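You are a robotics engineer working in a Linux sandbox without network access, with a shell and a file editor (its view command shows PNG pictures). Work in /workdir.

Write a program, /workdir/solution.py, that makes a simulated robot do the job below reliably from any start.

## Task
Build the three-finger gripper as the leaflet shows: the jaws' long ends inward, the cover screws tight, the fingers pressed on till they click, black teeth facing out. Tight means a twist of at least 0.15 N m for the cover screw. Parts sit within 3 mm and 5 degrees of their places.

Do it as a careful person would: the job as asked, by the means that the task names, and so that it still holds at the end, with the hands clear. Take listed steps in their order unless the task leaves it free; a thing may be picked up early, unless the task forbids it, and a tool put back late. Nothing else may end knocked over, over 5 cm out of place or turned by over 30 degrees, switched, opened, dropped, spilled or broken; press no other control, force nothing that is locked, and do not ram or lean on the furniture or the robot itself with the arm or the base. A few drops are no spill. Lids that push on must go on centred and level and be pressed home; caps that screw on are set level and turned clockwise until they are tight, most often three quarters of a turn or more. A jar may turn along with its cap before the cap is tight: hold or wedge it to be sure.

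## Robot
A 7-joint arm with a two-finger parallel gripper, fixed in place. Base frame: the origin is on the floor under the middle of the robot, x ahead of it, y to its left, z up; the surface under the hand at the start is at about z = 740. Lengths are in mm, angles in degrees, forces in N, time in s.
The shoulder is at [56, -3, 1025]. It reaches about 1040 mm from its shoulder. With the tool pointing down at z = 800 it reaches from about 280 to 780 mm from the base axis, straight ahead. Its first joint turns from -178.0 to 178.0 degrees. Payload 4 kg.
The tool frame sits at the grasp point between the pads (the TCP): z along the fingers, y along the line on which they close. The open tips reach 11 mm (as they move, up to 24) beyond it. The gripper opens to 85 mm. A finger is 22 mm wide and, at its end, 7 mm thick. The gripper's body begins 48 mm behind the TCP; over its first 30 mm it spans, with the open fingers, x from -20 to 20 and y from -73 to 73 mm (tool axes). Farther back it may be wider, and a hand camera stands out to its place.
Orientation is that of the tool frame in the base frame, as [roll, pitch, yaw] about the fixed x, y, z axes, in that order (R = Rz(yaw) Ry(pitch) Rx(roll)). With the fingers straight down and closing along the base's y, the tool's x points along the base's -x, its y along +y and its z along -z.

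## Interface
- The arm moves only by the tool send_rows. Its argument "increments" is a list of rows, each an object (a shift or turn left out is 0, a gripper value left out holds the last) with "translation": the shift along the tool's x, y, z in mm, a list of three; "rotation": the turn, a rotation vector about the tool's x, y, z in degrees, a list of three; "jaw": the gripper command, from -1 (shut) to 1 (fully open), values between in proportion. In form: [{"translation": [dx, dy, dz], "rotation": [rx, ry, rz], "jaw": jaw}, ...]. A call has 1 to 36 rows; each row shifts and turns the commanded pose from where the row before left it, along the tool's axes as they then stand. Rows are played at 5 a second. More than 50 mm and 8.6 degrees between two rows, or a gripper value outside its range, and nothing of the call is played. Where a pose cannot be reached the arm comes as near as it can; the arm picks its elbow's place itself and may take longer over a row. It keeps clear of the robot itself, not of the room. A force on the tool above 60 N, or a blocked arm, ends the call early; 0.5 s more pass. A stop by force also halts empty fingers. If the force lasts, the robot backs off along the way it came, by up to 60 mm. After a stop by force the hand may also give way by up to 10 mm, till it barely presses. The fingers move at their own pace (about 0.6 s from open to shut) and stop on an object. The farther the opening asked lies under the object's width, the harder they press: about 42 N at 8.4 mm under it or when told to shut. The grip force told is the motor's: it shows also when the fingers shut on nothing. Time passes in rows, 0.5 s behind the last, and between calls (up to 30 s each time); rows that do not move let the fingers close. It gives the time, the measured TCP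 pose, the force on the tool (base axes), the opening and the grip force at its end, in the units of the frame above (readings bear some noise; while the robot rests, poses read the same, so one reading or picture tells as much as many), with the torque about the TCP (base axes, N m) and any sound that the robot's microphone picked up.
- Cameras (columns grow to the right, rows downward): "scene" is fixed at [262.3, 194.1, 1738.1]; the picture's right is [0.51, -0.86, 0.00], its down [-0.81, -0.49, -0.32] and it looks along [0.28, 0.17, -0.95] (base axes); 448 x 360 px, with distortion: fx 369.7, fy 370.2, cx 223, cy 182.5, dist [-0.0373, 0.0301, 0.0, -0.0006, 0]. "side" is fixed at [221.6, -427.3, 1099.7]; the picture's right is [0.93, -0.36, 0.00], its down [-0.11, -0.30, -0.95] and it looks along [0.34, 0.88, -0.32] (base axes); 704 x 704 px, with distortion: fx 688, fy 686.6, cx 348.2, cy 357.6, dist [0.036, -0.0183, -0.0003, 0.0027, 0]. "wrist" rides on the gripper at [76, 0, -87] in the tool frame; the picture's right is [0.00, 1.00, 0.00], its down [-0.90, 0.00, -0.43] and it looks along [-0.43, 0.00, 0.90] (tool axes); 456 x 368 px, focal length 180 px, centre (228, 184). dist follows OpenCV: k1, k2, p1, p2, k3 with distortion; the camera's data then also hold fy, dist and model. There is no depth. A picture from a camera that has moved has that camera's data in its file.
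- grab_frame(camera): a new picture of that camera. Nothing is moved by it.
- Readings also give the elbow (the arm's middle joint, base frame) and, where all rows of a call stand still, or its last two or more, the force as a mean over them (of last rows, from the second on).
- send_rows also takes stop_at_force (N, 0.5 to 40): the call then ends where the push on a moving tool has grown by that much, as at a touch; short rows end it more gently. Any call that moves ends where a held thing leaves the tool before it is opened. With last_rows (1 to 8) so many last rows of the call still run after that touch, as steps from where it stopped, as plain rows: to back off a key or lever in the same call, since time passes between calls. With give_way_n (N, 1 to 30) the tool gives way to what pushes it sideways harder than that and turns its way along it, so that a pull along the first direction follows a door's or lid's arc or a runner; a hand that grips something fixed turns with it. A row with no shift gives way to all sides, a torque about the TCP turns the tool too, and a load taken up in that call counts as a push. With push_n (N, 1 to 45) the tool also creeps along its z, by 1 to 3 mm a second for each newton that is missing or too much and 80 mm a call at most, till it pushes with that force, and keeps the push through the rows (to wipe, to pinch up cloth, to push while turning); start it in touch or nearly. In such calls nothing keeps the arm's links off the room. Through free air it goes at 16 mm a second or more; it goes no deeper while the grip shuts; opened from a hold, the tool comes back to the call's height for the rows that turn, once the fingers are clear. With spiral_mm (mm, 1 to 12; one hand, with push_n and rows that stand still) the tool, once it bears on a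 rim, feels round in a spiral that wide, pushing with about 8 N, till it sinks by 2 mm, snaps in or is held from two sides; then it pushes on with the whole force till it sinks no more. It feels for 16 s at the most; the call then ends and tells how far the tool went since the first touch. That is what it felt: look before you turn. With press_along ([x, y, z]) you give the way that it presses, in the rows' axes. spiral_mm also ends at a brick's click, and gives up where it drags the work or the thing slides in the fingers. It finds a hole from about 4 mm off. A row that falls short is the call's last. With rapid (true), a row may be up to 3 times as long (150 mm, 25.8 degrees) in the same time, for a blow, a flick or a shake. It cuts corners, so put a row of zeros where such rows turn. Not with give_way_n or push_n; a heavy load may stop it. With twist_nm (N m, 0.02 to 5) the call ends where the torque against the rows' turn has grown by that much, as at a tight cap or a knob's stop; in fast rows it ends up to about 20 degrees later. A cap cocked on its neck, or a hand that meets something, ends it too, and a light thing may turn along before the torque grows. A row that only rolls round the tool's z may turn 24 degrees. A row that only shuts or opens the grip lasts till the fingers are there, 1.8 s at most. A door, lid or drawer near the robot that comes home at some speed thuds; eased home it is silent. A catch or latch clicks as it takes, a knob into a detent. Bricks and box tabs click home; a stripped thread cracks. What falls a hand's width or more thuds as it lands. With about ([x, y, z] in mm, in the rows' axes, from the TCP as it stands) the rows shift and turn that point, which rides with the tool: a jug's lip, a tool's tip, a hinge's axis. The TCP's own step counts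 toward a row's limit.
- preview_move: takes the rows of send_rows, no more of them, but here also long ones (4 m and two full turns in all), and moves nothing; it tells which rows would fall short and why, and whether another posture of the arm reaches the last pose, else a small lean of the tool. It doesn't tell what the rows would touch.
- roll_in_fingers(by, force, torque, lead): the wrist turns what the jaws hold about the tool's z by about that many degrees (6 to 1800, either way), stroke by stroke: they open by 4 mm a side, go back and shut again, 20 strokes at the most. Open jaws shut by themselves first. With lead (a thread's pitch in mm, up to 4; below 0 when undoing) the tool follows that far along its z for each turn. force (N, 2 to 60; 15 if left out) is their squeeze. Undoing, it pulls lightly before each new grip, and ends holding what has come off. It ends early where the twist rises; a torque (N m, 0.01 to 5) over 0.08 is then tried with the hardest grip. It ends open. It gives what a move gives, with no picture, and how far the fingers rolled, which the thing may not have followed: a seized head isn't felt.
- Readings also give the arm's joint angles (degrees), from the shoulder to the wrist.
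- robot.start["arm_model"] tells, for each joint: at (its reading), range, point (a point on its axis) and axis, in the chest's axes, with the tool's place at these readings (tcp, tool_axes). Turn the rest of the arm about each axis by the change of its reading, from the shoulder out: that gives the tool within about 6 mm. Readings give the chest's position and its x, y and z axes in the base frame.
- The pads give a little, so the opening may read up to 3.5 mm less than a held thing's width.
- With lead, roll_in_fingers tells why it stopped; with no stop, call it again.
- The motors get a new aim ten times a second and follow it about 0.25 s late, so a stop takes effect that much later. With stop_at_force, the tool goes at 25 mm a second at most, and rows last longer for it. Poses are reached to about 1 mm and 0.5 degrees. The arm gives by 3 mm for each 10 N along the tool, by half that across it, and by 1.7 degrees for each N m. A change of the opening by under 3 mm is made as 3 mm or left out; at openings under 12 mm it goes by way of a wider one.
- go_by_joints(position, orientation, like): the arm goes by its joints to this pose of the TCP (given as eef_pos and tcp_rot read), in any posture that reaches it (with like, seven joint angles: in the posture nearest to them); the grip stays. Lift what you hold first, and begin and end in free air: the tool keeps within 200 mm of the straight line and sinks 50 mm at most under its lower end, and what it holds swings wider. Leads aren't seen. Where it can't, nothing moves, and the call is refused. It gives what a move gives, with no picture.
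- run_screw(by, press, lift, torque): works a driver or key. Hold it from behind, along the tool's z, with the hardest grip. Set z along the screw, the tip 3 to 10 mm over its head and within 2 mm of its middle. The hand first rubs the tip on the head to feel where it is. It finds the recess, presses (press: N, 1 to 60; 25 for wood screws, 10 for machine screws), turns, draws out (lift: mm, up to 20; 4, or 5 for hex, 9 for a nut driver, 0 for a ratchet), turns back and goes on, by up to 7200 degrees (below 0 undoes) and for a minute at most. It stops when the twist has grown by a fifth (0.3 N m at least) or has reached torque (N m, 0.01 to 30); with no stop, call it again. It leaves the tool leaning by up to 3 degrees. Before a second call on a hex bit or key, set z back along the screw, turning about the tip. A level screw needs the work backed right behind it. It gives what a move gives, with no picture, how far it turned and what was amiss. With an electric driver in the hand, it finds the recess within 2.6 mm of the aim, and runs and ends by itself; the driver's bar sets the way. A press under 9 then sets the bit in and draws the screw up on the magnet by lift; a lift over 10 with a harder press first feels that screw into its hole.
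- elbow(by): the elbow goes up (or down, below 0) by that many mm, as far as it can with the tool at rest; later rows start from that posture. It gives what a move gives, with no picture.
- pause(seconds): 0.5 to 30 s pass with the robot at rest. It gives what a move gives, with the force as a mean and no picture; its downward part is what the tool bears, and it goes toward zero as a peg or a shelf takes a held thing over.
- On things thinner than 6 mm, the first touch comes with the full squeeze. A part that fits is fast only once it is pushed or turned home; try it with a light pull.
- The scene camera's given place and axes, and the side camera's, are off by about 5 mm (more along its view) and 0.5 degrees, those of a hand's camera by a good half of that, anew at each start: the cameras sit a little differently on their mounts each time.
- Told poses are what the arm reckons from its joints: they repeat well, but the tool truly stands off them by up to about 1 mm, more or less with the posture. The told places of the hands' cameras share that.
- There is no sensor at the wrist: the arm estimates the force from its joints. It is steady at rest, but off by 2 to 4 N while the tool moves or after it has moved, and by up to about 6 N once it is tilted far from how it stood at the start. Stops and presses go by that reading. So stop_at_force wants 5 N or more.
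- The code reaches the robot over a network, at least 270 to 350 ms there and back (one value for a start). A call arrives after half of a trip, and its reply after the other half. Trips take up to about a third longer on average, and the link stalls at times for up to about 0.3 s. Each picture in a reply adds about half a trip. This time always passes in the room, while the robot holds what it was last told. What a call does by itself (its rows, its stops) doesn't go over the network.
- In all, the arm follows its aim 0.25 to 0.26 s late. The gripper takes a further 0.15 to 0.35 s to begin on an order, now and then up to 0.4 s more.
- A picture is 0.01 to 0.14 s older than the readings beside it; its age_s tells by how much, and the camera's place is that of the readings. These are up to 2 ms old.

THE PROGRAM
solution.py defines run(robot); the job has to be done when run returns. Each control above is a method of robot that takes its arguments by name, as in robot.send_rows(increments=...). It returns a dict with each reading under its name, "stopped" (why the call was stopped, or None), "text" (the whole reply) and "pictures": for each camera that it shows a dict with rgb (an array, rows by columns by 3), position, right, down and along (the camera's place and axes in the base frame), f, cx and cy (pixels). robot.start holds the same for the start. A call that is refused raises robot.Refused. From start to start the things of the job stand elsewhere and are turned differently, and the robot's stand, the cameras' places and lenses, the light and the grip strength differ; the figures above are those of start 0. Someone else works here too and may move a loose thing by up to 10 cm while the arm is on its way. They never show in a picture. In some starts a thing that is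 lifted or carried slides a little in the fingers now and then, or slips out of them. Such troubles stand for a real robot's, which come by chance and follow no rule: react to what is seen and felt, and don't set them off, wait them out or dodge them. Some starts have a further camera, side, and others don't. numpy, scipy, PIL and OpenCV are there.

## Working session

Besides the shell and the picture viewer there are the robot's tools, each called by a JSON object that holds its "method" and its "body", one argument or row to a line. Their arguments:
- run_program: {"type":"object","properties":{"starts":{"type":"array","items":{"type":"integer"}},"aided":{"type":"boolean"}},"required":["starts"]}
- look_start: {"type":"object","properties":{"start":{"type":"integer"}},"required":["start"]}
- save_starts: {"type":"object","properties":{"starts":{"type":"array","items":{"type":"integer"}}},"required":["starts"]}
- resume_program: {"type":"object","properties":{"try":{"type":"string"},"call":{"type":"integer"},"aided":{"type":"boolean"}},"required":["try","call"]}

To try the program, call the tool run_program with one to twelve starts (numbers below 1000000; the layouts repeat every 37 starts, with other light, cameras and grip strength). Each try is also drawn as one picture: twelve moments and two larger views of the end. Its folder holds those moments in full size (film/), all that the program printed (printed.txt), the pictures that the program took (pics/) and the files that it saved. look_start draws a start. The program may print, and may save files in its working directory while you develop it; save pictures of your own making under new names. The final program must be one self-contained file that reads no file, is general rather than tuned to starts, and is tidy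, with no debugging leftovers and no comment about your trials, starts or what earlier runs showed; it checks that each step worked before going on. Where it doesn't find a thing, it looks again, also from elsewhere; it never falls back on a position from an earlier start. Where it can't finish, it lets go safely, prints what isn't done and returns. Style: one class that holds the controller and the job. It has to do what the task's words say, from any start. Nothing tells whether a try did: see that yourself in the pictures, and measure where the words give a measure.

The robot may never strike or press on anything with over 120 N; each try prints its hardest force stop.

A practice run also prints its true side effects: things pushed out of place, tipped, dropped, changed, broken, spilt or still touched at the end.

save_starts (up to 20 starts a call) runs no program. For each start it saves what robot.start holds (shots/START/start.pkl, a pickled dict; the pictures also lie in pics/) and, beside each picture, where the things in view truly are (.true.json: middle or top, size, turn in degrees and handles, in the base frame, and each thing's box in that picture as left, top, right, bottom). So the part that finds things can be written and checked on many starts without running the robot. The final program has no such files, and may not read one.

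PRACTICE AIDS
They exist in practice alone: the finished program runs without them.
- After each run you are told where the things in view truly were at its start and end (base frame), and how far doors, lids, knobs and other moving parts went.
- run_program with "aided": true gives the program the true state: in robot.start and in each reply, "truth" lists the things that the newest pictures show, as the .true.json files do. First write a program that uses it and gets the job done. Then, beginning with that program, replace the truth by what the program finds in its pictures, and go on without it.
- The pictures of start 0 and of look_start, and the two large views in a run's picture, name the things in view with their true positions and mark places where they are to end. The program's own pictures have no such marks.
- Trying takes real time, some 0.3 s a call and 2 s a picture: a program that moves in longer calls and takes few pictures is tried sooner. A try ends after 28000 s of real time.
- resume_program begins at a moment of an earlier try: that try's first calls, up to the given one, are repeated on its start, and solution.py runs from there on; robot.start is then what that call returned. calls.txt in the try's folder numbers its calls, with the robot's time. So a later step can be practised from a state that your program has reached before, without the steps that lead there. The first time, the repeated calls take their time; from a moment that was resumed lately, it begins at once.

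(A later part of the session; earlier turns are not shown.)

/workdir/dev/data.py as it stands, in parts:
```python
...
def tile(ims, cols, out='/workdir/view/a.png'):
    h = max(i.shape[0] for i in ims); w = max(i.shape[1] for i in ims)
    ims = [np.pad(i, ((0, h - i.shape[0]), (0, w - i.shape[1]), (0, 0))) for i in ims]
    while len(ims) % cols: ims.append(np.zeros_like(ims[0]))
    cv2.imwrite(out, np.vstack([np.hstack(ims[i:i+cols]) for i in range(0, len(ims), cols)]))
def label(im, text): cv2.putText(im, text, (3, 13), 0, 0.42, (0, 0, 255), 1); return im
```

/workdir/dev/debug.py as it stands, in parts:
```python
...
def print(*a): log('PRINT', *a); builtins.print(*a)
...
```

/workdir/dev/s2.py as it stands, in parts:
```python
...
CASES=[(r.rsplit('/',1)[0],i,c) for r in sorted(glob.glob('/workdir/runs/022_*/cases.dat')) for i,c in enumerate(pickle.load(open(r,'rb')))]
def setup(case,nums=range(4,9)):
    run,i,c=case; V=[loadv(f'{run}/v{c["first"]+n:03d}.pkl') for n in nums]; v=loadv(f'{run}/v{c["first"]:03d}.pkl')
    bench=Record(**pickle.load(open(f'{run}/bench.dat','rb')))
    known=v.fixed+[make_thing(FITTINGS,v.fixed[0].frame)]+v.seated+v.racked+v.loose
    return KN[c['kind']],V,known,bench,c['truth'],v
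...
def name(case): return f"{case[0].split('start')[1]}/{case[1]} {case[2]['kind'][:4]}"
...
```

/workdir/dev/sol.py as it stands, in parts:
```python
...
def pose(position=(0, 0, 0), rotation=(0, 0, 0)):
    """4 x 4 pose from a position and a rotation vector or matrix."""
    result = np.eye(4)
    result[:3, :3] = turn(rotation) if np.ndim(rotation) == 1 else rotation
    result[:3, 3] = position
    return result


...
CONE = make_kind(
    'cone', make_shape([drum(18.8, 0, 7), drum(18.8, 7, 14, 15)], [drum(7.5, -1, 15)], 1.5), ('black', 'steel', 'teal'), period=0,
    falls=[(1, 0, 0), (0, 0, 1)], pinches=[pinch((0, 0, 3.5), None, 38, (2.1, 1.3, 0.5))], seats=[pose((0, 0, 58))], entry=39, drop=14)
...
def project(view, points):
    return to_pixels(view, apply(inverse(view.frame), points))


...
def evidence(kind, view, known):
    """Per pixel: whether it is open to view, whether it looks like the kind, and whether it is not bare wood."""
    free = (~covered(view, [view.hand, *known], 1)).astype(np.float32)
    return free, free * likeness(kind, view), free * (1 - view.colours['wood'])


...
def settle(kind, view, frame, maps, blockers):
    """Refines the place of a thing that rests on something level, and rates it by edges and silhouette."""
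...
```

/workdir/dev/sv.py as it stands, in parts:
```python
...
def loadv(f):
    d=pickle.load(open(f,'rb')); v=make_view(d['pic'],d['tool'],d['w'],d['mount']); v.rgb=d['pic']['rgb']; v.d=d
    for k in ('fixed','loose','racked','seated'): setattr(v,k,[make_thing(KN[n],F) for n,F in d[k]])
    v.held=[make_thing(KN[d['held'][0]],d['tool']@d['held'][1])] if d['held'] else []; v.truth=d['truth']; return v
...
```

```bash
cd /workdir; cat src/70_job.py
```

```text
# ---------------------------------------------------------------- the controller and the job

class GripperBuilder:
    """Moves the arm, keeps track of the parts and builds the gripper. A step that goes wrong raises RuntimeError."""

    def __init__(self, robot):
        self.robot = robot
        self.mount = np.eye(4)
        self.housing = self.bench = self.held = self.last_place = None
        self.fixed, self.racked, self.loose, self.seated, self.tight = [], [], [], [], []
        self.squeeze, self.clicks = WIDEST, 0
        self.note(robot.start)
        self.camera = inverse(self.tool) @ make_view(robot.start['pictures']['wrist'], self.tool, WIDEST, self.mount).told

    # ------------------------------------------------------------ moving

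    def note(self, reply):
        """Takes in the readings of a reply, and gives why the call was stopped, if it was."""
        self.reply, self.opening = reply, reply['grip_width']
        self.tool = pose(reply['eef_pos'], Rotation.from_euler('xyz', reply['tcp_rot'], degrees=True).as_matrix())
        self.clicks += any(sound in str(reply.get('heard')) for sound in ('snap', 'click'))
        if self.held and self.opening < self.squeeze + 2:
            self.held, self.last_place = None, self.tool[:3, 3]
            raise RuntimeError('the part slipped out of the fingers')
        return reply.get('stopped')

    def send(self, rows, **options):
        for first in range(0, len(rows), 36):
            stopped = self.note(self.robot.send_rows(increments=rows[first:first + 36], **options))
            if stopped:
                return stopped
        return None

    def move(self, goal, stride, **options):
        return self.send(rows_through(self.tool, path(self.tool, goal, stride)) + [{}], **options)

    def set_opening(self, width):
        if abs(width - self.squeeze) > 0.5:
            self.squeeze = width
            self.send([{'jaw': float(np.clip(2 * width / WIDEST - 1, -1, 1))}, {}])

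    def bodies(self):
        return [*self.fixed, *self.racked, *self.seated, *self.loose]

    def clear_heights(self, tools):
        hand = fingers_shape(round(self.opening), round(self.opening))
        points = [hand.corners, hand.points[::8], WRIST.points[::4]]
        if self.held:
            points.append(apply(self.held.grip, np.vstack([self.held.shape.corners, self.held.shape.points[::8]])))
        return clear_heights(tools, np.vstack(points), self.bodies(), self.bench)

    def above(self, tool, least=45):
        return raised(tool, max(least, self.clear_heights([tool])[0] - tool[2, 3]))

    def travel(self, goal):
        """Goes over everything in the way to a pose in free air."""
        for _ in range(3):
            poses = [self.tool, *route(self.tool, goal)]
            steps = np.arange(len(poses))
            heights = (self.clear_heights(poses) - 20 * np.maximum(np.abs(steps[:, None] - steps) - 1, 0)).max(1)
            poses = [raised(step, max(0, height - step[2, 3])) for step, height in zip(poses, heights)]
            poses = [*path(self.tool, poses[0], 15), *poses[1:]]
            poses += path(poses[-1], goal, 20)
            stopped = self.send(rows_through(self.tool, poses) + [{}])
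            if stopped and 'force' in stopped:
                raise RuntimeError('the arm met something on its way')
            if abs(wrap(self.reply['joint angles'][2], 180)) > 25:
                self.note(self.robot.elbow(by=300))
            miss = inverse(self.tool) @ goal
            if np.linalg.norm(miss[:3, 3]) < 6 and np.linalg.norm(turn_vector(miss)) < 3:
                return
        raise RuntimeError('the arm does not reach a pose')

    def lower(self, goal, force=8):
        """Goes straight down to a pose in ever shorter steps, each from the measured pose; false if it is stopped."""
        for height, stride in ((14, 8), (4, 4), (0, 1.5)):
            if self.tool[2, 3] > goal[2, 3] + height + 1 or not height:
                if self.move(raised(goal, height), stride, stop_at_force=force + stride):
                    return False
        return True

    def rise(self):
        self.move(self.above(self.tool, 25), 15)

    def viewpoint(self, point, away, twist, lean=12):
        """A pose within reach from which the camera looks at a point from this far."""
        options = []
        for share in (1, 0.6, 0.3, 0):
            for more in (0, 12, 24, -12):
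                tool = tool_pose((0, 0, 0), heading(point) + share * twist, lean + more)
                tool = self.above(shifted(tool, point - apply(tool @ self.camera, (0, 0, away))), 0)
                options.append((strain(tool) + 2 * (1 - share) + abs(more) / 24, tool))
        return min(options, key=lambda option: option[0])[1]

    # ------------------------------------------------------------ seeing

    def look(self):
        self.send([{}])
        return make_view(self.robot.grab_frame(camera='wrist')['pictures']['wrist'], self.tool, self.opening, self.mount)

    def look_from(self, tool):
        self.travel(tool)
        return self.look()

    def wanting(self, kind):
        return kind.count - sum(thing.kind is kind for thing in self.seated)

    def at_hand(self, kind):
        return [thing for thing in [*self.loose, *self.racked] if thing.kind is kind]

    def observe(self, view, reach=340):
        """Brings the loose parts within some reach of the camera up to date, and gives those that it shows."""
        def wanted(point, kind):
            return (np.linalg.norm(point - view.frame[:3, 3]) < reach
                    and on_map(self.bench, self.bench.border, point) > -kind.shape.radius)

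        def match(thing):
            return match_silhouette(view, thing.shape, thing.frame, evidence(thing.kind, view, known), 2)[:2]

        known = [*self.fixed, *self.seated, *self.racked]
        kinds = [kind for kind in LOOSE if self.wanting(kind)] + [SCREW] * (len(self.racked) < self.wanting(SCREW))
        for thing in self.loose:
            alike, in_view = match(thing)
            if thing.kind not in kinds or (wanted(middle_of(thing), thing.kind) and in_view > 0.7 and alike < 0.25):
                self.loose = without(self.loose, thing)
        shown = []
        for thing in find(kinds, view, known, wanted):
            rivals = [other for other in self.loose if overlap(other, thing)]
            if all(thing.score - other.score + 0.1 > (thing.away - other.away) / 1500 or match(other)[0] < thing.match - 0.2
                   for other in rivals):
                self.loose = without(self.loose, *rivals) + [thing]
                shown += [thing] * bool(thing.score > SURE)
        add_to_map(self.bench, shown)
        for screw in self.racked:
            if np.linalg.norm(middle_of(screw) - view.frame[:3, 3]) < 260:
                fit = self.refit(screw, view, (1.5, 1.5, 0.1, 0.1))
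                if fit.support > 0.4 and fit.length > 30:
                    screw.frame = fit.frame
                    shown.append(screw)
        return shown

    def refit(self, thing, view, spread):
        """Fits a thing's shift and its turn about the upright to a picture, with all the others in the way."""
        def place(values, _):
            return moved(thing.frame, np.array([*values[:3], 0, 0, values[3]]))

        blockers = without(self.bodies(), thing)
        if self.held:
            blockers.append(Record(shape=self.held.shape, frame=self.tool @ self.held.grip))
        fit = fit_edges(thing.shape, [view], place, spread, (3.5, 2.5, 1.5, 1.5), blockers)
        fit.frame = place(fit.values, 0)
        return fit

    def find_housing(self):
        scene = self.robot.start['pictures']['scene']
        eye, along = np.array(scene['position']), np.array(scene['along'])
        ahead = heading(eye + along * (TABLE - eye[2]) / along[2])
        first = from_polar(ahead, *OVERVIEW)
        try:
            self.note(self.robot.go_by_joints(
                position=first[:3, 3].tolist(), like=joints_for(first).tolist(),
                orientation=Rotation.from_matrix(first[:3, :3]).as_euler('xyz', degrees=True).tolist()))
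        except self.robot.Refused:
            pass
        for offset in (0, 20, -20, -45, 45, 70, -70):
            view = self.look_from(from_polar(ahead + offset, *OVERVIEW))
            found = find([HOUSING], view, [], lambda point, _: np.hypot(*point[:2]) < 900)
            if found and found[0].score > 0.58:
                return found[0]
        raise RuntimeError('the housing is not to be seen')

    def survey(self):
        """Finds the housing, learns on it how the camera sits, and then finds the rack, the parts and the bare bench."""
        housing = self.find_housing()
        self.fixed = [housing]
        top = apply(housing.frame, (0, 0, 60))
        views = [self.look_from(self.viewpoint(top, *way))
                 for way in ((190, -100, 0), (230, -35, 25), (185, 35, -10), (195, 100, 15))]
        self.mount, housing.frame, support = max((calibrate(HOUSING.shape, housing.frame @ spin(angle), views)
                                                  for angle in range(0, 360, 90)), key=lambda result: result[2])
        if support < 0.45:
            raise RuntimeError('the housing does not look as it should')
        for view in views:
            view.frame = view.told @ self.mount
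        views += [self.look_from(from_polar(heading(top) + offset, *OVERVIEW)) for offset in (-50, -25, 0, 25, 50)]
        self.housing, rack = housing, self.find_rack(views, housing)
        self.fixed = [housing, make_thing(FITTINGS, housing.frame), rack]
        self.racked = [make_thing(SCREW, rack.frame @ slot) for slot in RACK_SLOTS]
        self.bench = map_bench(views, self.fixed, housing)
        for view in views:
            self.observe(view, 650)

    @staticmethod
    def find_rack(views, housing):
        fits = []
        for view in views[4:]:
            for rack in find([RACK], view, [housing], lambda point, _: np.linalg.norm(point - housing.frame[:3, 3]) < 450):
                def place(values, _):
                    return moved(rack.frame, np.array([*values[:2], 0, 0, 0, values[2]]))

                fit = fit_edges(RACK.shape, views, place, (3, 3, 2), blockers=[housing])
                fits.append((fit.support, make_thing(RACK, place(fit.values, 0))))
        if not fits:
            raise RuntimeError('the rack with the screws is not to be seen')
        return max(fits, key=lambda fit: fit[0])[1]

    def search(self, kind):
        """Looks for a part round the place where it was last, then over the whole bench."""
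        self.set_opening(WIDEST)
        middle = self.housing.frame[:3, 3]
        near = middle if self.last_place is None else self.last_place * (1, 1, 0) + (0, 0, TABLE)
        close = [(near, 300, 0), (near, 260, 80), (near, 260, -80)]
        close += [(apply(self.housing.frame @ spin(angle), (130, 0, 0)), 300, 0) for angle in range(0, 360, 90)]
        views = [lambda way=way: self.viewpoint(*way) for way in close]
        views += [lambda offset=offset: from_polar(heading(middle) + offset, *OVERVIEW) for offset in range(-60, 61, 20)]
        for view in views:
            self.observe(self.look_from(view()), 650)
            if self.at_hand(kind):
                return
        raise RuntimeError(f'no {kind.name} is to be seen')

    # ------------------------------------------------------------ taking and putting down

    def plan_for(self, thing, moves):
        """Straight to a seat if that can be done; else upright onto a bare spot; else there as it lies."""
        kind, bodies = thing.kind, without(self.bodies(), thing)
        seats = [self.housing.frame @ seat for seat in kind.seats]
        seats = [seat for seat in seats if not any(other.kind is kind and np.linalg.norm((other.frame - seat)[:2, 3]) < 15
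                                                   for other in self.seated)]
        spot = free_spot(middle_of(thing), bodies, self.bench)
        stages = [([(0, raised(frame, kind.drop)) for seat in seats for frame in look_alikes(kind, seat)], 9, 0),
                  (standing_goals(thing, spot), 32, 5 + moves), (lying_goals(thing, spot), 32, 16 + 6 * moves)]
        plans = []
        for goals, easy_lean, detour in stages:
            if all(plan.price > detour + 1 for plan in plans):
                plan = plan_move(thing, goals, easy_lean, bodies, self.bench, self.tool)
                if plan:
                    plan.final, plan.price = not detour, plan.price + detour + 40 * max(0, 0.7 - thing.score)
                    plans.append(plan)
        return min(plans, key=lambda plan: plan.price, default=None)

    def approach(self, kind, moves):
        """Hovers over the part of a kind that is best to take, checks it from there, and gives the plan for it."""
        shown, tries = [], 0
        while tries < 7:
            if not self.at_hand(kind):
                self.search(kind)
            plans = list(filter(None, (self.plan_for(thing, moves) for thing in self.at_hand(kind))))
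            if not plans:
                raise RuntimeError(f'there is no way to take the {kind.name}')
            plan = min(plans, key=lambda plan: plan.price)
            self.last_place, hover = middle_of(plan.thing), self.above(plan.pick)
            miss = inverse(self.tool) @ hover
            there = np.linalg.norm(miss[:3, 3]) < 25 and np.linalg.norm(turn_vector(miss)) < 25
            if any(plan.thing is thing for thing in shown) and (there or tries > 1):
                self.travel(hover)
                return plan
            if there and tries:
                hover = self.viewpoint(self.last_place, 220, (70, -70, 0)[tries % 3])
            self.travel(hover)
            self.set_opening(plan.opening)
            shown, tries = self.observe(self.look()), tries + 1
            plan.thing.score -= 0.04
        raise RuntimeError(f'the {kind.name} is not where it was seen')

    def pick(self, plan):
        thing, width = plan.thing, plan.hold.width
        self.set_opening(plan.opening)
        thing.away = np.inf
        if not self.lower(plan.pick) and self.tool[2, 3] > plan.pick[2, 3] + 1.5:
            raise RuntimeError(f'the fingers met something over the {thing.kind.name}')
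        grip = shifted(plan.grip, (inverse(self.tool) @ plan.pick)[:3, 3] * (1, 0, 1))
        self.set_opening(max(width - 10, 0))
        if not -4.5 < self.opening - width < 2:
            self.racked = without(self.racked, thing) if self.opening < width else self.racked
            self.set_opening(plan.opening)
            raise RuntimeError(f'the fingers did not close on the {thing.kind.name}')
        self.loose, self.racked = without(self.loose, thing), without(self.racked, thing)
        self.held = Record(kind=thing.kind, shape=thing.shape, grip=grip, hold=plan.hold)
        fit = self.fit_grip(self.look(), np.eye(3), (1, 1, 0.02, 0.02, 0.02, 3 if plan.hold.axis is None else 0.3))
        self.held.grip = fit.grip if fit.support > 0.3 else grip

    def fit_grip(self, view, axes, spread, slide=0):
        """Fits the held part's shift and turn, along some axes, after it has slid down by some length."""
        frame = raised(self.tool @ self.held.grip, -slide)
        pivot = pose(apply(frame, self.held.hold.point), axes)

        def place(values, _):
            return pivot @ pose(values[:3], values[3:]) @ inverse(pivot) @ frame

        fit = fit_edges(self.held.shape, [view], place, spread, (3.5, 2.5, 1.5, 1.5))
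        fit.grip = inverse(self.tool) @ place(fit.values, 0)
        return fit

    def check_grip(self):
        """Looks whether the held part has slid in the fingers, and gives the view."""
        view, axes = self.look(), self.tool[:3, :3]
        kept = self.fit_grip(view, axes, (0.2, 0.2, 0.02, 0.02, 0.02, 0.2))
        slid = max((self.fit_grip(view, axes, (0.6, 0.3, 1, 0.1, 2, 0.3), slide) for slide in (0, 3, 6, 9, 12)),
                   key=lambda fit: fit.support)
        fit = slid if slid.support > kept.support + 0.08 else kept
        if fit.support < 0.2:
            raise RuntimeError(f'the {self.held.kind.name} has shifted in the fingers')
        self.held.grip = fit.grip
        return view

    def let_go(self, opening):
        """Eases the push off, opens the fingers and rises; gives the part as it was left."""
        thing = make_thing(self.held.kind, self.tool @ self.held.grip)
        self.held, self.last_place = None, middle_of(thing)
        if self.reply['ft_force'][2] > 8:
            self.move(raised(self.tool, 0.3 * (self.reply['ft_force'][2] - 5)), 3)
        self.set_opening(opening)
        self.move(raised(self.tool, 25), 6)
        return thing

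    def set_down(self, goal, opening):
        self.travel(self.above(goal @ inverse(self.held.grip)))
        self.check_grip()
        self.lower(raised(goal, -1.5) @ inverse(self.held.grip), 5)
        self.loose.append(self.let_go(opening))
        self.rise()

    # ------------------------------------------------------------ building

    def sink(self, target, entry, slack):
        """Lets the held part down into its place, feeling for the way where it catches; true once it is within a slack."""
        self.lower(raised(target, entry + 2))
        if not self.move(raised(target, max(entry - 7, 0)), 1.5, stop_at_force=7):
            self.move(raised(target, -2 * (not self.held.kind.drop)), 2.5, stop_at_force=7)
        if self.tool[2, 3] > target[2, 3] + slack:
            self.move(raised(target, -2), 1.5, stop_at_force=9)
        if self.tool[2, 3] > target[2, 3] + slack:
            self.send([{}] * 8, push_n=10, spiral_mm=4, press_along=(self.tool[:3, :3].T @ UPRIGHT).tolist())
        return self.tool[2, 3] < target[2, 3] + slack + 0.5

    def press_to_click(self, clicks):
        """Pushes down ever harder until more than so many clicks have been heard."""
        for force in (16, 24, 34):
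            if self.clicks == clicks:
                self.move(raised(self.tool, -4 - force / 2.5), 1.2, stop_at_force=force)
        return self.clicks > clicks

    def insert(self, plan):
        kind = self.held.kind
        local = inverse(self.housing.frame) @ plan.goal
        self.travel(self.above(plan.goal @ inverse(self.held.grip), kind.entry - kind.drop + 12))
        view = self.check_grip()
        goal = self.refit(self.housing, view, (0.7, 0.7, 0.1, 0.2)).frame @ local
        clicks = self.clicks
        if not self.sink(goal @ inverse(self.held.grip), kind.entry - kind.drop, 5 if kind is FINGER else 1.5):
            raise RuntimeError(f'the {kind.name} does not go home')
        loose = kind is FINGER and not self.press_to_click(clicks)
        thing = self.let_go(plan.release)
        thing.frame = raised(self.housing.frame @ local, -kind.drop)
        self.seated.append(thing)
        self.rise()
        return thing if loose or kind.drop else None

    def press_home(self, thing):
        """Presses on a part that was let go short of its seat, and feels that it is down."""
        if thing.kind is FINGER:
            clicks = self.clicks
            self.touch(thing, 0, (-10, 0))
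            if self.press_to_click(clicks):
                return self.rise()
        for force in (6, 14):
            height = self.touch(thing, *((0, (-10, 0)) if thing.kind is FINGER else (21, (0, 0))), force)
            self.rise()
            if abs(height) < (1 if thing.kind is FINGER else 2):
                return None
        raise RuntimeError(f'the {thing.kind.name} does not sink home')

    def upright_over(self, thing, opening, depth, spot=(0, 0), twists=range(-90, 91, 30)):
        """The easiest upright pose with the finger tips this far under a spot on a thing's top."""
        tips = apply(thing.frame, (*spot, thing.shape.high[2] - depth + tip_length(opening)))
        return min((tool_pose(tips, heading(tips) + twist) for twist in twists), key=strain)

    def touch(self, thing, opening, spot=(0, 0), force=6):
        """Lowers the finger tips onto a seated thing, and gives how much higher it stands than it should."""
        tool = self.upright_over(thing, opening, 0, spot)
        self.set_opening(opening)
        self.travel(self.above(tool, 20))
        self.lower(raised(tool, 3), 6)
        self.move(raised(tool, -3 - force / 3), 1, stop_at_force=force)
        return self.tool[2, 3] - tool[2, 3]

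    def install(self, kind):
        for moves in range(5):
            plan = self.approach(kind, moves)
            self.pick(plan)
            if plan.final:
                return self.insert(plan)
            self.set_down(plan.goal, plan.release)
        raise RuntimeError(f'the {kind.name} does not come to stand upright')

    def stroke(self):
        """Turns a screw clockwise in the hardest grip; true if its corners prised the pads apart as it turns no more."""
        self.set_opening(0)
        widths, stopped = [self.opening], None
        while len(widths) < 6 and not stopped:
            stopped = self.send([{'rotation': [0, 0, 24]}] * 2)
            widths.append(self.opening)
        self.set_opening(21)
        if stopped or min(widths) < 9 or self.send([{'rotation': [0, 0, -24]}] * 10):
            raise RuntimeError('the fingers lost the head of a screw')
        return (widths - np.minimum.accumulate(widths)).max() > 0.6

    def tighten(self, screw):
        """Turns a screw in until the grip has twice slipped round its head, which takes well over the twist asked for."""
        home = make_thing(SCREW, shifted(screw.frame, (0, 0, TABLE + SCREW_HOME - screw.frame[2, 3])))
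        tool = self.upright_over(home, 13, 6.2, twists=(120,))
        self.set_opening(21)
        self.travel(self.above(tool, 32))
        tool = shifted(tool, self.refit(screw, self.look(), (1, 1, 3, 0.1)).values[:3] * (1, 1, 0))
        if not self.lower(tool) and self.tool[2, 3] > tool[2, 3] + 1.5:
            raise RuntimeError('the fingers met something beside a screw')
        slips = 0
        for _ in range(14):
            slips += slips < 2 and self.stroke()
        self.rise()
        height = self.touch(home, 0)
        self.rise()
        screw.frame = raised(home.frame, np.clip(height, 0, SCREW_TRAVEL))
        if slips < 2 or height > 1.5:
            raise RuntimeError('a screw does not come down tight')
        self.tight.append(screw)

    def recover(self):
        """Puts a held part down on a bare spot, and lifts the open hand clear."""
        if self.held:
            self.rise()
            thing = make_thing(self.held.kind, self.tool @ self.held.grip)
            spot = free_spot(middle_of(thing), self.bodies(), self.bench)
            turned = spin(heading(spot) - heading(middle_of(thing))) @ thing.frame
            lowest = apply(turned, thing.shape.corners)[:, 2].min()
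            goal = shifted(turned, spot - (*apply(turned, thing.shape.centre)[:2], lowest))
            self.travel(self.above(goal @ inverse(self.held.grip)))
            self.lower(raised(goal, -2) @ inverse(self.held.grip), 5)
            self.loose.append(self.let_go(min(self.opening + 14, WIDEST)))
        self.rise()

    def persist(self, step, *arguments):
        """Takes a step, and takes it again after a setback."""
        for attempt in range(8):
            try:
                if attempt:
                    self.recover()
                return step(*arguments)
            except (RuntimeError, self.robot.Refused) as setback:
                reason = setback
                print(f'Setback: {reason}.')
        raise RuntimeError(reason)

    def build(self):
        self.persist(self.survey)
        for kind in ORDER:
            while self.wanting(kind):
                unsettled = self.persist(self.install, kind)
                if unsettled:
                    self.persist(self.press_home, unsettled)
            if kind is SCREW:
                for screw in [thing for thing in self.seated if thing.kind is SCREW]:
                    self.persist(self.tighten, screw)

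    def run(self):
        try:
            self.build()
        except RuntimeError as reason:
            print(f'Gave up: {reason}.')
        try:
            self.recover()
            self.move(raised(self.tool, 80), 25)
        except (RuntimeError, self.robot.Refused) as reason:
            print(f'The hand could not withdraw as planned: {reason}.')
        missing = [f'{self.wanting(kind)} {kind.name} not fitted' for kind in ORDER if self.wanting(kind)]
        missing += [f'{SCREW.count - len(self.tight)} screw not tight'] * (len(self.tight) < SCREW.count)
        print('Not done: ' + ', '.join(missing) + '.' if missing else 'The gripper is built.')


def run(robot):
    GripperBuilder(robot).run()
```

```bash
cd /workdir; cat dev/build.py dev/debug.py dev/full.py dev/skip.py dev/drops.py; cat dev/s2.py
```

```text
import sys, glob
parts = sorted(glob.glob('/workdir/src/*.py'))
text = '\n\n'.join(open(p).read().rstrip('\n') + '\n' for p in parts)
open('/workdir/dev/sol.py', 'w').write(text)
for tail in sys.argv[1:]: text += '\n\n' + open(tail).read()
open('/workdir/solution.py', 'w').write(text)
print(text.count('\n'), 'lines')
import pickle, time, traceback, builtins
np.set_printoptions(precision=1, suppress=True, linewidth=200)
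_log = open('log.txt', 'w')
def log(*a): _log.write(' '.join(map(str, a)) + '\n'); _log.flush()
def print(*a): log('PRINT', *a); builtins.print(*a)
class Spy:
    def __init__(s, robot): s.r = robot; s.start = robot.start; s.Refused = robot.Refused; s.n = 0; s.truth = None; s.pic = None
    def __getattr__(s, name):
        def call(**kw):
            s.n += 1
            try: r = getattr(s.r, name)(**kw)
            except s.Refused as e: log('REFUSED', name, e); raise
            if r.get('truth'): s.truth = r['truth']
            if name == 'grab_frame': s.pic = r['pictures']['wrist']; return r
            t = pose(r['eef_pos'], Rotation.from_euler('xyz', r['tcp_rot'], degrees=True).as_matrix())
            rows = kw.get('increments', [])
            extra = {k: v for k, v in r.items() if not k.startswith('stopped') and k not in ('mean force', 'text', 't', 'eef_pos', 'tcp_rot', 'ft_force', 'wrist_torque', 'grip_width', 'gripper_force', 'joint angles', 'elbow', "joints allow a turn about the tool's z of", 'chest position', 'chest axes', 'pictures', 'truth')}
            log(f"   #{s.n} t{r['t']:.0f} {name[:4]}{len(rows)}", {k: v for k, v in kw.items() if k not in ('increments', 'press_along', 'like', 'position', 'orientation')} or '', np.array(r['eef_pos']), polar(t)[3:], 'F', np.array(r['ft_force']), 'w', r['grip_width'], 'q', np.array(r['joint angles']).round()[[2, 3, 5, 6]], str(r.get('stopped') or '')[:60], extra or '')
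            return r
        return call
def brief(x): return f"{x.kind.name}@{middle_of(x)} y{heading(x.frame[:3, 0]):.0f} tilt{np.degrees(np.arccos(np.clip(x.frame[2, 2], -1, 1))):.0f}"
class Debug(GripperBuilder):
    shots = 0
    def truly(s, kind, point):
        word = kind.name.split()[-1]; T = [t for t in (s.robot.truth or []) if t['name'].split()[-1] == word]
        if not T: return 'no truth'
        t = min(T, key=lambda t: np.linalg.norm(np.subtract(t['centre'], point))); return f"true {t['centre']} y{t['yaw']} tilt{t['tilt']} err{np.subtract(point, t['centre'])}"
    def look(s):
        v = super().look(); s.shots += 1; v.number = s.shots
        pack = lambda L: [(x.kind.name, x.frame) for x in L if hasattr(x, 'kind')]
        pickle.dump(dict(pic=s.robot.pic, tool=s.tool, w=s.opening, mount=s.mount, truth=s.robot.truth, fixed=pack(s.fixed), loose=pack(s.loose), racked=pack(s.racked), seated=pack(s.seated), held=s.held and (s.held.kind.name, s.held.grip), call=s.robot.n), open(f'v{s.shots:03d}.pkl', 'wb'))
        log('  look', s.shots); return v
    def observe(s, view, reach=340):
        t = time.process_time(); shown = super().observe(view, reach)
        log(f'  observe {view.number} {time.process_time() - t:.1f}s', [f'{x.kind.name[:4]} {x.score:.2f}' for x in shown], 'loose', len(s.loose)); return shown
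    def refit(s, thing, view, spread):
        f = super().refit(thing, view, spread); log('  refit', thing.kind.name, f.values, f'sup {f.support:.2f} len {f.length:.0f}'); return f
    def fit_grip(s, view, axes, spread, slide=0):
        r = super().fit_grip(view, axes, spread, slide); s.sups = getattr(s, 'sups', []) + [f'{r.support:.2f}']; return r
    def tell_grip(s, word, old):
        x = make_thing(s.held.kind, s.tool @ s.held.grip); p = s.held.hold.point
        log(f'  grip {word} sup', ' '.join(s.sups), 'shift', apply(s.held.grip, p) - apply(old, p), 'turn', turn_vector(s.held.grip @ inverse(old)), brief(x), s.truly(x.kind, middle_of(x))); s.sups = []
    def check_grip(s):
        old = s.held.grip
        try: return super().check_grip()
        finally:
            if s.held: s.tell_grip('check', old)
    def survey(s):
        super().survey(); log('SURVEY housing', s.housing.frame[:3, 3], heading(s.housing.frame[:3, 0]), 'mount', s.mount[:3, 3], turn_vector(s.mount), 'rack', (inverse(s.housing.frame) @ s.fixed[2].frame)[:3, 3])
        for x in s.loose: log('   ', brief(x), f'{x.score:.2f} {x.away:.0f}')
        pickle.dump(vars(s.bench), open('bench.dat', 'wb'))
    def pick(s, p):
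        log(f'PICK {brief(p.thing)} score {p.thing.score:.2f} final {p.final} price {p.price:.1f} w{p.hold.width}/{p.opening}/{p.release} pick', polar(p.pick), 'place', polar(p.goal @ inverse(p.grip)), s.truly(p.thing.kind, middle_of(p.thing))); super().pick(p); s.tell_grip('pick', p.grip)
    def insert(s, p): log('INSERT', s.held.kind.name, p.goal[:3, 3], 'tool', (p.goal @ inverse(s.held.grip))[:3, 3]); return super().insert(p)
    def set_down(s, *a): log('SET DOWN'); return super().set_down(*a)
    def search(s, k): log('SEARCH', k.name); return super().search(k)
    def recover(s): log('RECOVER'); return super().recover()
    def touch(s, x, *a): h = super().touch(x, *a); log('FEEL', x.kind.name, round(h, 1)); return h
    def tighten(s, x):
        log('TIGHTEN')
        if SKIP: return s.tight.append(x)
        return super().tighten(x)
def run(robot):
    g = Debug(Spy(robot))
    try: g.run()
    except Exception: log(traceback.format_exc()); builtins.print(traceback.format_exc()[-500:])
    log('CPU', time.process_time())
SKIP = False
SKIP = True
SKIP = True
class Dropper(Debug):
    def build(s):
        rng = np.random.default_rng(int(np.asarray(s.robot.start['pictures']['wrist']['rgb'], float).sum()) % 100000)
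        s.persist(s.survey); stage = rng.choice([0, 1, 2, 3, 3, 4, 5, 5, 6]); log('STAGE', stage)
        for kind in ORDER[:stage]:
            while s.wanting(kind): s.persist(s.install, kind)
        cases = []
        for kind in ORDER[stage:]:
            for n in range(kind.count):
                try:
                    if not s.at_hand(kind): break
                    for moves in range(3):
                        plan = s.approach(kind, moves); s.pick(plan)
                        if plan.final: break
                        s.set_down(plan.goal, plan.release)
                    else: continue
                    middle = s.housing.frame[:3, 3]; way = unit(apply(spin(rng.uniform(-60, 60)), (s.tool[:3, 3] - middle) * (1, 1, 0)))
                    d = rng.uniform(25, 105) + 25 * (kind is COVER); goal = s.above(plan.goal @ inverse(s.held.grip), kind.entry - kind.drop + 12)
                    goal[:2, 3] = (middle + way * (d + 25))[:2]; goal = s.above(goal, 0); s.travel(goal)
                    s.held = None; s.squeeze = plan.release + 10
                    rows = rows_through(s.tool, [shifted(s.tool, -way * 20 * k) for k in (1, 2, 3)]); rows[0]['jaw'] = min(1, 2 * s.squeeze / 85 - 1)
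                    s.send(rows + [{}] * 3); s.move(raised(s.tool, 40), 20); s.set_opening(85)
                    first = s.shots + 1
                    wide = [s.look_from(s.viewpoint(middle + (0, 0, 30), *w)) for w in ((270, -135, 0), (270, -45, 0), (270, 45, 0), (270, 135, 0))]
                    word = kind.name.split()[-1]; T = {}
                    for cam in ('scene', 'wrist'):
                        for t in s.robot.r.grab_frame(camera=cam)['truth']: T[t['name'], tuple(t['centre'])] = t
                    T = [t for t in T.values() if t['name'].split()[-1] == word and all(np.linalg.norm(middle_of(x) - t['centre']) > 12 for x in s.bodies() if getattr(x, 'kind', 0) is kind)]
                    log('DROPPED', kind.name, round(d), [(t['centre'], t['yaw'], t['tilt']) for t in T])
                    if not T: continue
                    t = min(T, key=lambda t: np.linalg.norm(t['centre'] - middle)); point = np.array(t['centre'])
                    s.fixed.append(Record(shape=make_shape([drum(10, -5, 5)]), frame=pose(point + (0, 0, kind.shape.radius - 5))))
                    close = [s.look_from(s.viewpoint(point, *w)) for w in ((200, 135, 0), (200, 45, 0), (190, 0, 25), (200, -45, 0), (200, -135, 0))]
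                    s.fixed.pop()
                    found, _, _ = find_stray(kind, close, s.bodies(), s.bench, point); best = max(found, key=lambda x: x.score)
                    log('FOUND', brief(best), round(best.score, 2))
                    if np.linalg.norm(middle_of(best) - point) > 15: best.frame = pose(point - kind.shape.centre)
                    s.fixed.append(best); cases.append(dict(kind=kind.name, first=first, truth=t, frame=best.frame)); pickle.dump(cases, open('cases.dat', 'wb'))
                except RuntimeError as e:
                    log('SETBACK', e)
                    try: s.recover()
                    except RuntimeError: pass
    def search(s, kind):
        if getattr(s, 'searched', 0) > 3: raise RuntimeError('no more searching')
        s.searched = getattr(s, 'searched', 0) + 1; return super().search(kind)
def run(robot):
    g = Dropper(Spy(robot))
    try: g.run()
    except Exception: log(traceback.format_exc()); builtins.print(traceback.format_exc()[-500:])
from sv import *
import time
from multiprocessing import Pool
CASES=[(r.rsplit('/',1)[0],i,c) for r in sorted(glob.glob('/workdir/runs/022_*/cases.dat')) for i,c in enumerate(pickle.load(open(r,'rb')))]
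def setup(case,nums=range(4,9)):
    run,i,c=case; V=[loadv(f'{run}/v{c["first"]+n:03d}.pkl') for n in nums]; v=loadv(f'{run}/v{c["first"]:03d}.pkl')
    bench=Record(**pickle.load(open(f'{run}/bench.dat','rb')))
    known=v.fixed+[make_thing(FITTINGS,v.fixed[0].frame)]+v.seated+v.racked+v.loose
    return KN[c['kind']],V,known,bench,c['truth'],v
def tilt(f): return np.degrees(np.arccos(np.clip(f[2,2],-1,1)))
def good(x,t):
    k=x.kind; dt=abs(tilt(x.frame)-t['tilt'])
    if k is RING: dt=min(dt,abs(180-tilt(x.frame)-t['tilt']))
    dy=abs(wrap(heading(x.frame[:3,0])-t['yaw']+30*(k is COVER),k.period)) if k.period and abs(x.frame[2,0])<0.8 else 0
    return np.linalg.norm(middle_of(x)-t['centre'])<2.8 and dt<7 and dy<10
def name(case): return f"{case[0].split('start')[1]}/{case[1]} {case[2]['kind'][:4]}"
def job(n):
    case=CASES[n]; kind,V,known,bench,t,v=setup(case); t0=time.time()
    c=np.array(t['centre']); H=v.fixed[0].frame[:3,3]; rank=None
    if np.abs(c-H)[:2].max()<140:
        P=traces(gather(kind,setup(case,range(4))[1],known,bench,H,150)); rank=([i for i,p in enumerate(P) if np.linalg.norm(p-c)<kind.shape.radius]+[99])[0]
    clues=gather(kind,V,known,bench,c,30+kind.shape.radius); P=traces(clues) or [c+99]; p=min(P,key=lambda p:np.linalg.norm(p-c))
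    F=fit_stray(clues,p)
    return dict(n=n,name=name(case),t=t,off=np.linalg.norm(p-c),strength=-1 if rank is None else rank,time=time.time()-t0,F=[dict(frame=x.frame,support=x.support,match=x.match,sunk=x.sunk,good=good(x,t)) for x in F])
if __name__=='__main__':
    R=Pool(2).map(job,eval(sys.argv[1]) if len(sys.argv)>1 else range(len(CASES)),1); pickle.dump(R,open('s2.pkl','wb'))
```

```bash
cd /workdir/dev; cat sv.py t7.py p1.py; python3 - <<'EOF'
from s2 import *
for n,c in enumerate(CASES):
    if c[2]['kind'] in('cone','gland ring','piston'): print(n,name(c),c[2]['truth']['centre'],c[2]['truth']['tilt'])
EOF
```

```text
"""sv.py cols scale [c<box>] run:shot ... : saved looks with the beliefs drawn in"""
from data import *
KN={k.name:k for k in ORDER+[HOUSING,RACK,FITTINGS]}
def loadv(f):
    d=pickle.load(open(f,'rb')); v=make_view(d['pic'],d['tool'],d['w'],d['mount']); v.rgb=d['pic']['rgb']; v.d=d
    for k in ('fixed','loose','racked','seated'): setattr(v,k,[make_thing(KN[n],F) for n,F in d[k]])
    v.held=[make_thing(KN[d['held'][0]],d['tool']@d['held'][1])] if d['held'] else []; v.truth=d['truth']; return v
def path_of(a):
    r,n=a.split(':'); r,s=r.split('/'); return f'/workdir/runs/{int(r):03d}_start{s}/v{int(n):03d}.pkl'
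if __name__=='__main__':
    ims=[]; box=None; plain=False; sc=float(sys.argv[2])
    for a in sys.argv[3:]:
        if a[0]=='c': box=int(a[1:]); continue
        if a=='plain': plain=True; continue
        v=loadv(path_of(a)); B=[] if plain else v.held+v.fixed+v.loose+v.racked+v.seated
        im=overlay(v,B,3)
        if box: im=im[3*max(0,190-box//2):3*(190+box//2),3*(228-box//2):3*(228+box//2)]
        ims.append(label(cv2.resize(im,None,fx=sc/3,fy=sc/3,interpolation=cv2.INTER_AREA),a))
    tile(ims,int(sys.argv[1]))
from t6 import *
import time
from multiprocessing import Pool
def fixed(F): return [make_thing(HOUSING,F),Record(shape=FITTINGS,frame=F),make_thing(RACK,F@pose((125,-194,0)))]+[make_thing(SCREW,F@pose((125,-194,0))@s) for s in RACK_SLOTS]
def one(f):
    r=os.path.dirname(f); m,F=cal[r]; v=load(f,m); known=fixed(F); t=time.time()
    lim=650 if 'survey' in f else 400
    def wanted(p,k=None): q=apply(inverse(F),p); return np.linalg.norm(q[:2])<520 and np.linalg.norm(p-v.frame[:3,3])<lim
    found=find(LOOSE,v,known,wanted); dt=time.time()-t; out=[]
    B=[b for b in bodies_of(v,F) if b.kind in LOOSE]; used=set()
    for b in B:
        c=middle_of(b); away=np.linalg.norm(c-v.frame[:3,3])
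        vis=match_silhouette(v,b.shape,b.frame,evidence(b.kind,v,known))[1]
        hit=[(gap_between(b,x),i) for i,x in enumerate(found) if x.kind is b.kind and gap_between(b,x)<15]
        if hit:
            g,i=min(hit); used.add(i); x=found[i]; R=inverse(b.frame)@x.frame; tilt=np.degrees(np.arccos(np.clip((b.frame[2,:3]@x.frame[2,:3]),-1,1)))
            yaw=wrap(heading((x.frame@inverse(b.frame))[:3,0]),b.kind.period or 1e-9)
            out.append(('hit',f,b.kind.name,away,vis,x.score,x.match,x.support,g,yaw,tilt,c))
        elif wanted(c): out.append(('miss',f,b.kind.name,away,vis,0,0,0,0,0,0,c))
    for i,x in enumerate(found):
        if i not in used: out.append(('false',f,x.kind.name,np.linalg.norm(middle_of(x)-v.frame[:3,3]),x.away,x.score,x.match,x.support,0,0,0,middle_of(x)))
    return out,dt
if __name__=='__main__':
    fs=[f for r in RUNS for f in sorted(glob.glob(r+'/*.pkl'))][::int(sys.argv[1])]
    res=Pool(2).map(one,fs,4); O=[o for r,_ in res for o in r]; print('time',np.percentile([d for _,d in res],[50,90,100]))
    pickle.dump(O,open('det.pkl','wb'))
    for k in LOOSE:
        for lo,hi in ((0,230),(230,400),(400,700)):
            S=[o for o in O if o[2]==k.name and lo<=o[3]<hi]; h=[o for o in S if o[0]=='hit' and o[4]>0.85]
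            if not h: continue
            A=np.array([o[5:11] for o in h])
            print(f"{k.name:10s} {lo}-{hi} hit {len(h)} miss {sum(o[0]=='miss' and o[4]>0.85 for o in S)} false {[round(o[5],2) for o in S if o[0]=='false']} score",np.percentile(A[:,0],[0,10,50]),'gap',np.percentile(A[:,3],[50,90,100]),'yaw>8',(abs(A[:,4])>8).sum(),'yaw90%',np.percentile(abs(A[:,4]),90).round(1),'tilt',(A[:,5]>10).sum())
from t5 import *
import json, time
from multiprocessing import Pool
def layout(n):
    T=[]
    for f in glob.glob(f'/workdir/shots/{n}/**/*.true.json',recursive=True):
        d=json.load(open(f)); d=d if isinstance(d,list) else d.get('things',d)
        for t in d:
            if not any(o['name']==t['name'] and np.linalg.norm(np.subtract(o['centre'],t['centre']))<3 for o in T): T.append(t)
    sc=np.array([t['centre'] for t in T if 'screw' in t['name']]); m=sc.mean(0); d=sc[0]-sc[-1]
    a=heading(d)-90; a=a if abs(wrap(a-heading(m)))<90 else a+180
    R=pose(m*(1,1,0)+(0,0,740),(0,0,a)); H=R@pose((-125,194,0))
    assert len(sc)==3
    return T,H,R
def world(n):
    T,H,R=layout(n); g=GripperBuilder.__new__(GripperBuilder); g.housing=make_thing(HOUSING,H)
    g.fixed=[g.housing,make_thing(FITTINGS,H),make_thing(RACK,R)]; g.racked=[make_thing(SCREW,R@s) for s in RACK_SLOTS]
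    g.loose=[make_thing(K[t['name'].split()[-1]],truth_frame(t)) for t in T if t['name'].split()[-1] in K and 'screw' not in t['name']]
    g.seated=[]; g.held=None; g.opening=85; g.tool=from_polar(0,530,1000,0)
    s=np.arange(-700,701,5.); x,y=np.meshgrid(s,s); foot=max([180]+[apply(inverse(H)@t.frame,t.shape.corners)[:,0].max()+10 for t in g.loose if abs(apply(inverse(H),t.frame[:3,3])[1])<230])
    bare=(x>-275)&(abs(y)<560)&(x<350)&~((x>foot)&(abs(y)<200))
    sg=lambda m:5*(ndimage.distance_transform_edt(m)-ndimage.distance_transform_edt(~m))
    g.bench=Record(back=inverse(H),border=sg(bare),clutter=sg(bare|(x<0))); return g
def job(n):
    try: g=world(n)
    except Exception as e: return f'{n}: skip'
    out=[]; t0=time.time(); worst=0
    for kind in ORDER:
        moves=0
        while g.at_hand(kind):
            t=time.time(); plans=[p for p in (g.plan_for(x,moves) for x in g.at_hand(kind)) if p]; worst=max(worst,time.time()-t)
            if not plans: out.append(f'**NONE {kind.name} r{np.hypot(*g.at_hand(kind)[0].frame[:2,3]):.0f}**'); g.loose=[x for x in g.loose if x.kind is not kind]; g.racked=[x for x in g.racked if x.kind is not kind]; break
            p=min(plans,key=lambda p:p.price); a,b=polar(p.pick),polar(p.goal@inverse(p.grip))
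            if len(sys.argv)>2 or p.price>(4.5 if p.final else 16.5) or (not p.final and kind is not FINGER): out.append(f'{kind.name[:4]}{"" if p.final else ">"}[{p.price:.1f} w{p.hold.width}/{p.opening}/{p.release} r{a[1]:.0f} t{a[3]:.0f} l{a[4]:.0f}>t{b[3]:.0f} l{b[4]:.0f}]')
            g.loose=[x for x in g.loose if x is not p.thing]; g.racked=[x for x in g.racked if x is not p.thing]; g.tool=p.goal@inverse(p.grip)
            moves=0 if p.final else moves+1
            if p.final: g.seated.append(make_thing(kind,raised(p.goal,-kind.drop-7*(kind is SCREW))))
            else: g.loose.append(make_thing(kind,p.goal))
            if len(out)>30: return str(out)
    return f'{n}: {time.time()-t0:.0f}s worst {worst:.1f} '+' '.join(out)
if __name__=='__main__':
    for s in Pool(2).imap(job,eval(sys.argv[1])): print(s,flush=True)
12 13/0 pist [604.0, 225.0, 844.0] 0
13 13/1 glan [498.0, 309.0, 744.0] 180
14 13/2 cone [413.0, 89.0, 747.0] 180
25 16/0 pist [573.0, 243.0, 844.0] 0
26 16/1 glan [550.0, 413.0, 744.0] 180
27 16/2 cone [746.0, 267.0, 747.0] 180
44 19/0 pist [719.0, 315.0, 757.0] 109
45 19/1 glan [410.0, 194.0, 744.0] 180
46 19/2 cone [546.0, 210.0, 819.0] 0
56 3/0 cone [582.0, 263.0, 747.0] 0
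```

```bash
cd /workdir/dev; python3 - <<'EOF'
from s2 import *
ims=[]
for n in (13,26,45,14,27,46,56):
    kind,V,known,bench,t,v=setup(CASES[n])
    for w in (V[0],V[2]):
        p=project(w,np.array(t['centre'])).astype(int); im=np.ascontiguousarray(w.rgb[max(0,p[1]-36):p[1]+36,max(0,p[0]-36):p[0]+36])
        ims.append(label(cv2.resize(im,(216,216),interpolation=cv2.INTER_CUBIC),f"{name(CASES[n])} t{t['tilt']}"))
    if kind is CONE and t['centre'][2]<750:
        for w in setup(CASES[n],range(9))[1]:
            maps=evidence(kind,w,known); out=[]
            for rest in kind.rests[::2]:
                x=settle(kind,w,pose(np.array(t['centre'])*(1,1,0)+(0,0,740))@rest,maps,known); out.append(f'{x.score:.2f} (m{x.match:.2f} s{x.support:.2f})')
            print(n,t['tilt'],round(np.linalg.norm(w.frame[:3,3]-t['centre'])),out)
# upright ring
for f in sorted(glob.glob('/workdir/runs/022_start13/v0*.pkl'))[9:16]:
    w=loadv(f); T=[t for t in w.truth if 'ring' in t['name'] and t['tilt']<5 and t['centre'][2]<750]
    if T and np.linalg.norm(w.frame[:3,3]-T[0]['centre'])<230:
        p=project(w,np.array(T[0]['centre'])).astype(int); im=np.ascontiguousarray(w.rgb[max(0,p[1]-45):p[1]+45,max(0,p[0]-45):p[0]+45])
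        ims.append(label(cv2.resize(im,(216,216),interpolation=cv2.INTER_CUBIC),'upright'))
tile(ims,6)
EOF
```

```text
14 180 380 ['0.56 (m0.70 s0.42)', '0.77 (m0.76 s0.78)']
14 180 421 ['0.00 (m0.00 s0.00)', '0.00 (m0.00 s0.00)']
14 180 433 ['0.56 (m0.64 s0.49)', '0.71 (m0.68 s0.73)']
14 180 399 ['0.53 (m0.70 s0.36)', '0.73 (m0.74 s0.71)']
14 180 203 ['0.54 (m0.72 s0.37)', '0.80 (m0.79 s0.81)']
14 180 204 ['0.52 (m0.65 s0.38)', '0.78 (m0.77 s0.79)']
14 180 193 ['0.66 (m0.87 s0.45)', '0.83 (m0.86 s0.81)']
14 180 204 ['0.59 (m0.81 s0.37)', '0.83 (m0.85 s0.81)']
14 180 202 ['0.54 (m0.70 s0.38)', '0.81 (m0.79 s0.83)']
27 180 294 ['0.61 (m0.81 s0.40)', '0.85 (m0.86 s0.84)']
27 180 276 ['0.65 (m0.86 s0.45)', '0.83 (m0.85 s0.82)']
27 180 335 ['0.63 (m0.81 s0.45)', '0.87 (m0.88 s0.87)']
27 180 369 ['0.52 (m0.55 s0.48)', '0.73 (m0.61 s0.85)']
27 180 203 ['0.62 (m0.84 s0.40)', '0.81 (m0.87 s0.74)']
27 180 203 ['0.63 (m0.85 s0.41)', '0.82 (m0.87 s0.77)']
27 180 193 ['0.62 (m0.89 s0.35)', '0.78 (m0.90 s0.66)']
27 180 202 ['0.63 (m0.90 s0.36)', '0.80 (m0.89 s0.72)']
27 180 203 ['0.64 (m0.91 s0.37)', '0.81 (m0.90 s0.72)']
56 0 380 ['0.84 (m0.83 s0.84)', '0.74 (m0.81 s0.67)']
56 0 360 ['0.00 (m0.00 s0.00)', '0.00 (m0.00 s0.00)']
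56 0 280 ['0.82 (m0.84 s0.79)', '0.71 (m0.80 s0.63)']
56 0 272 ['0.86 (m0.86 s0.86)', '0.78 (m0.83 s0.74)']
56 0 198 ['0.81 (m0.85 s0.77)', '0.70 (m0.81 s0.60)']
56 0 198 ['0.80 (m0.82 s0.78)', '0.70 (m0.78 s0.62)']
56 0 189 ['0.85 (m0.86 s0.85)', '0.73 (m0.82 s0.65)']
56 0 198 ['0.83 (m0.87 s0.79)', '0.68 (m0.82 s0.55)']
56 0 198 ['0.81 (m0.85 s0.76)', '0.69 (m0.81 s0.57)']
```

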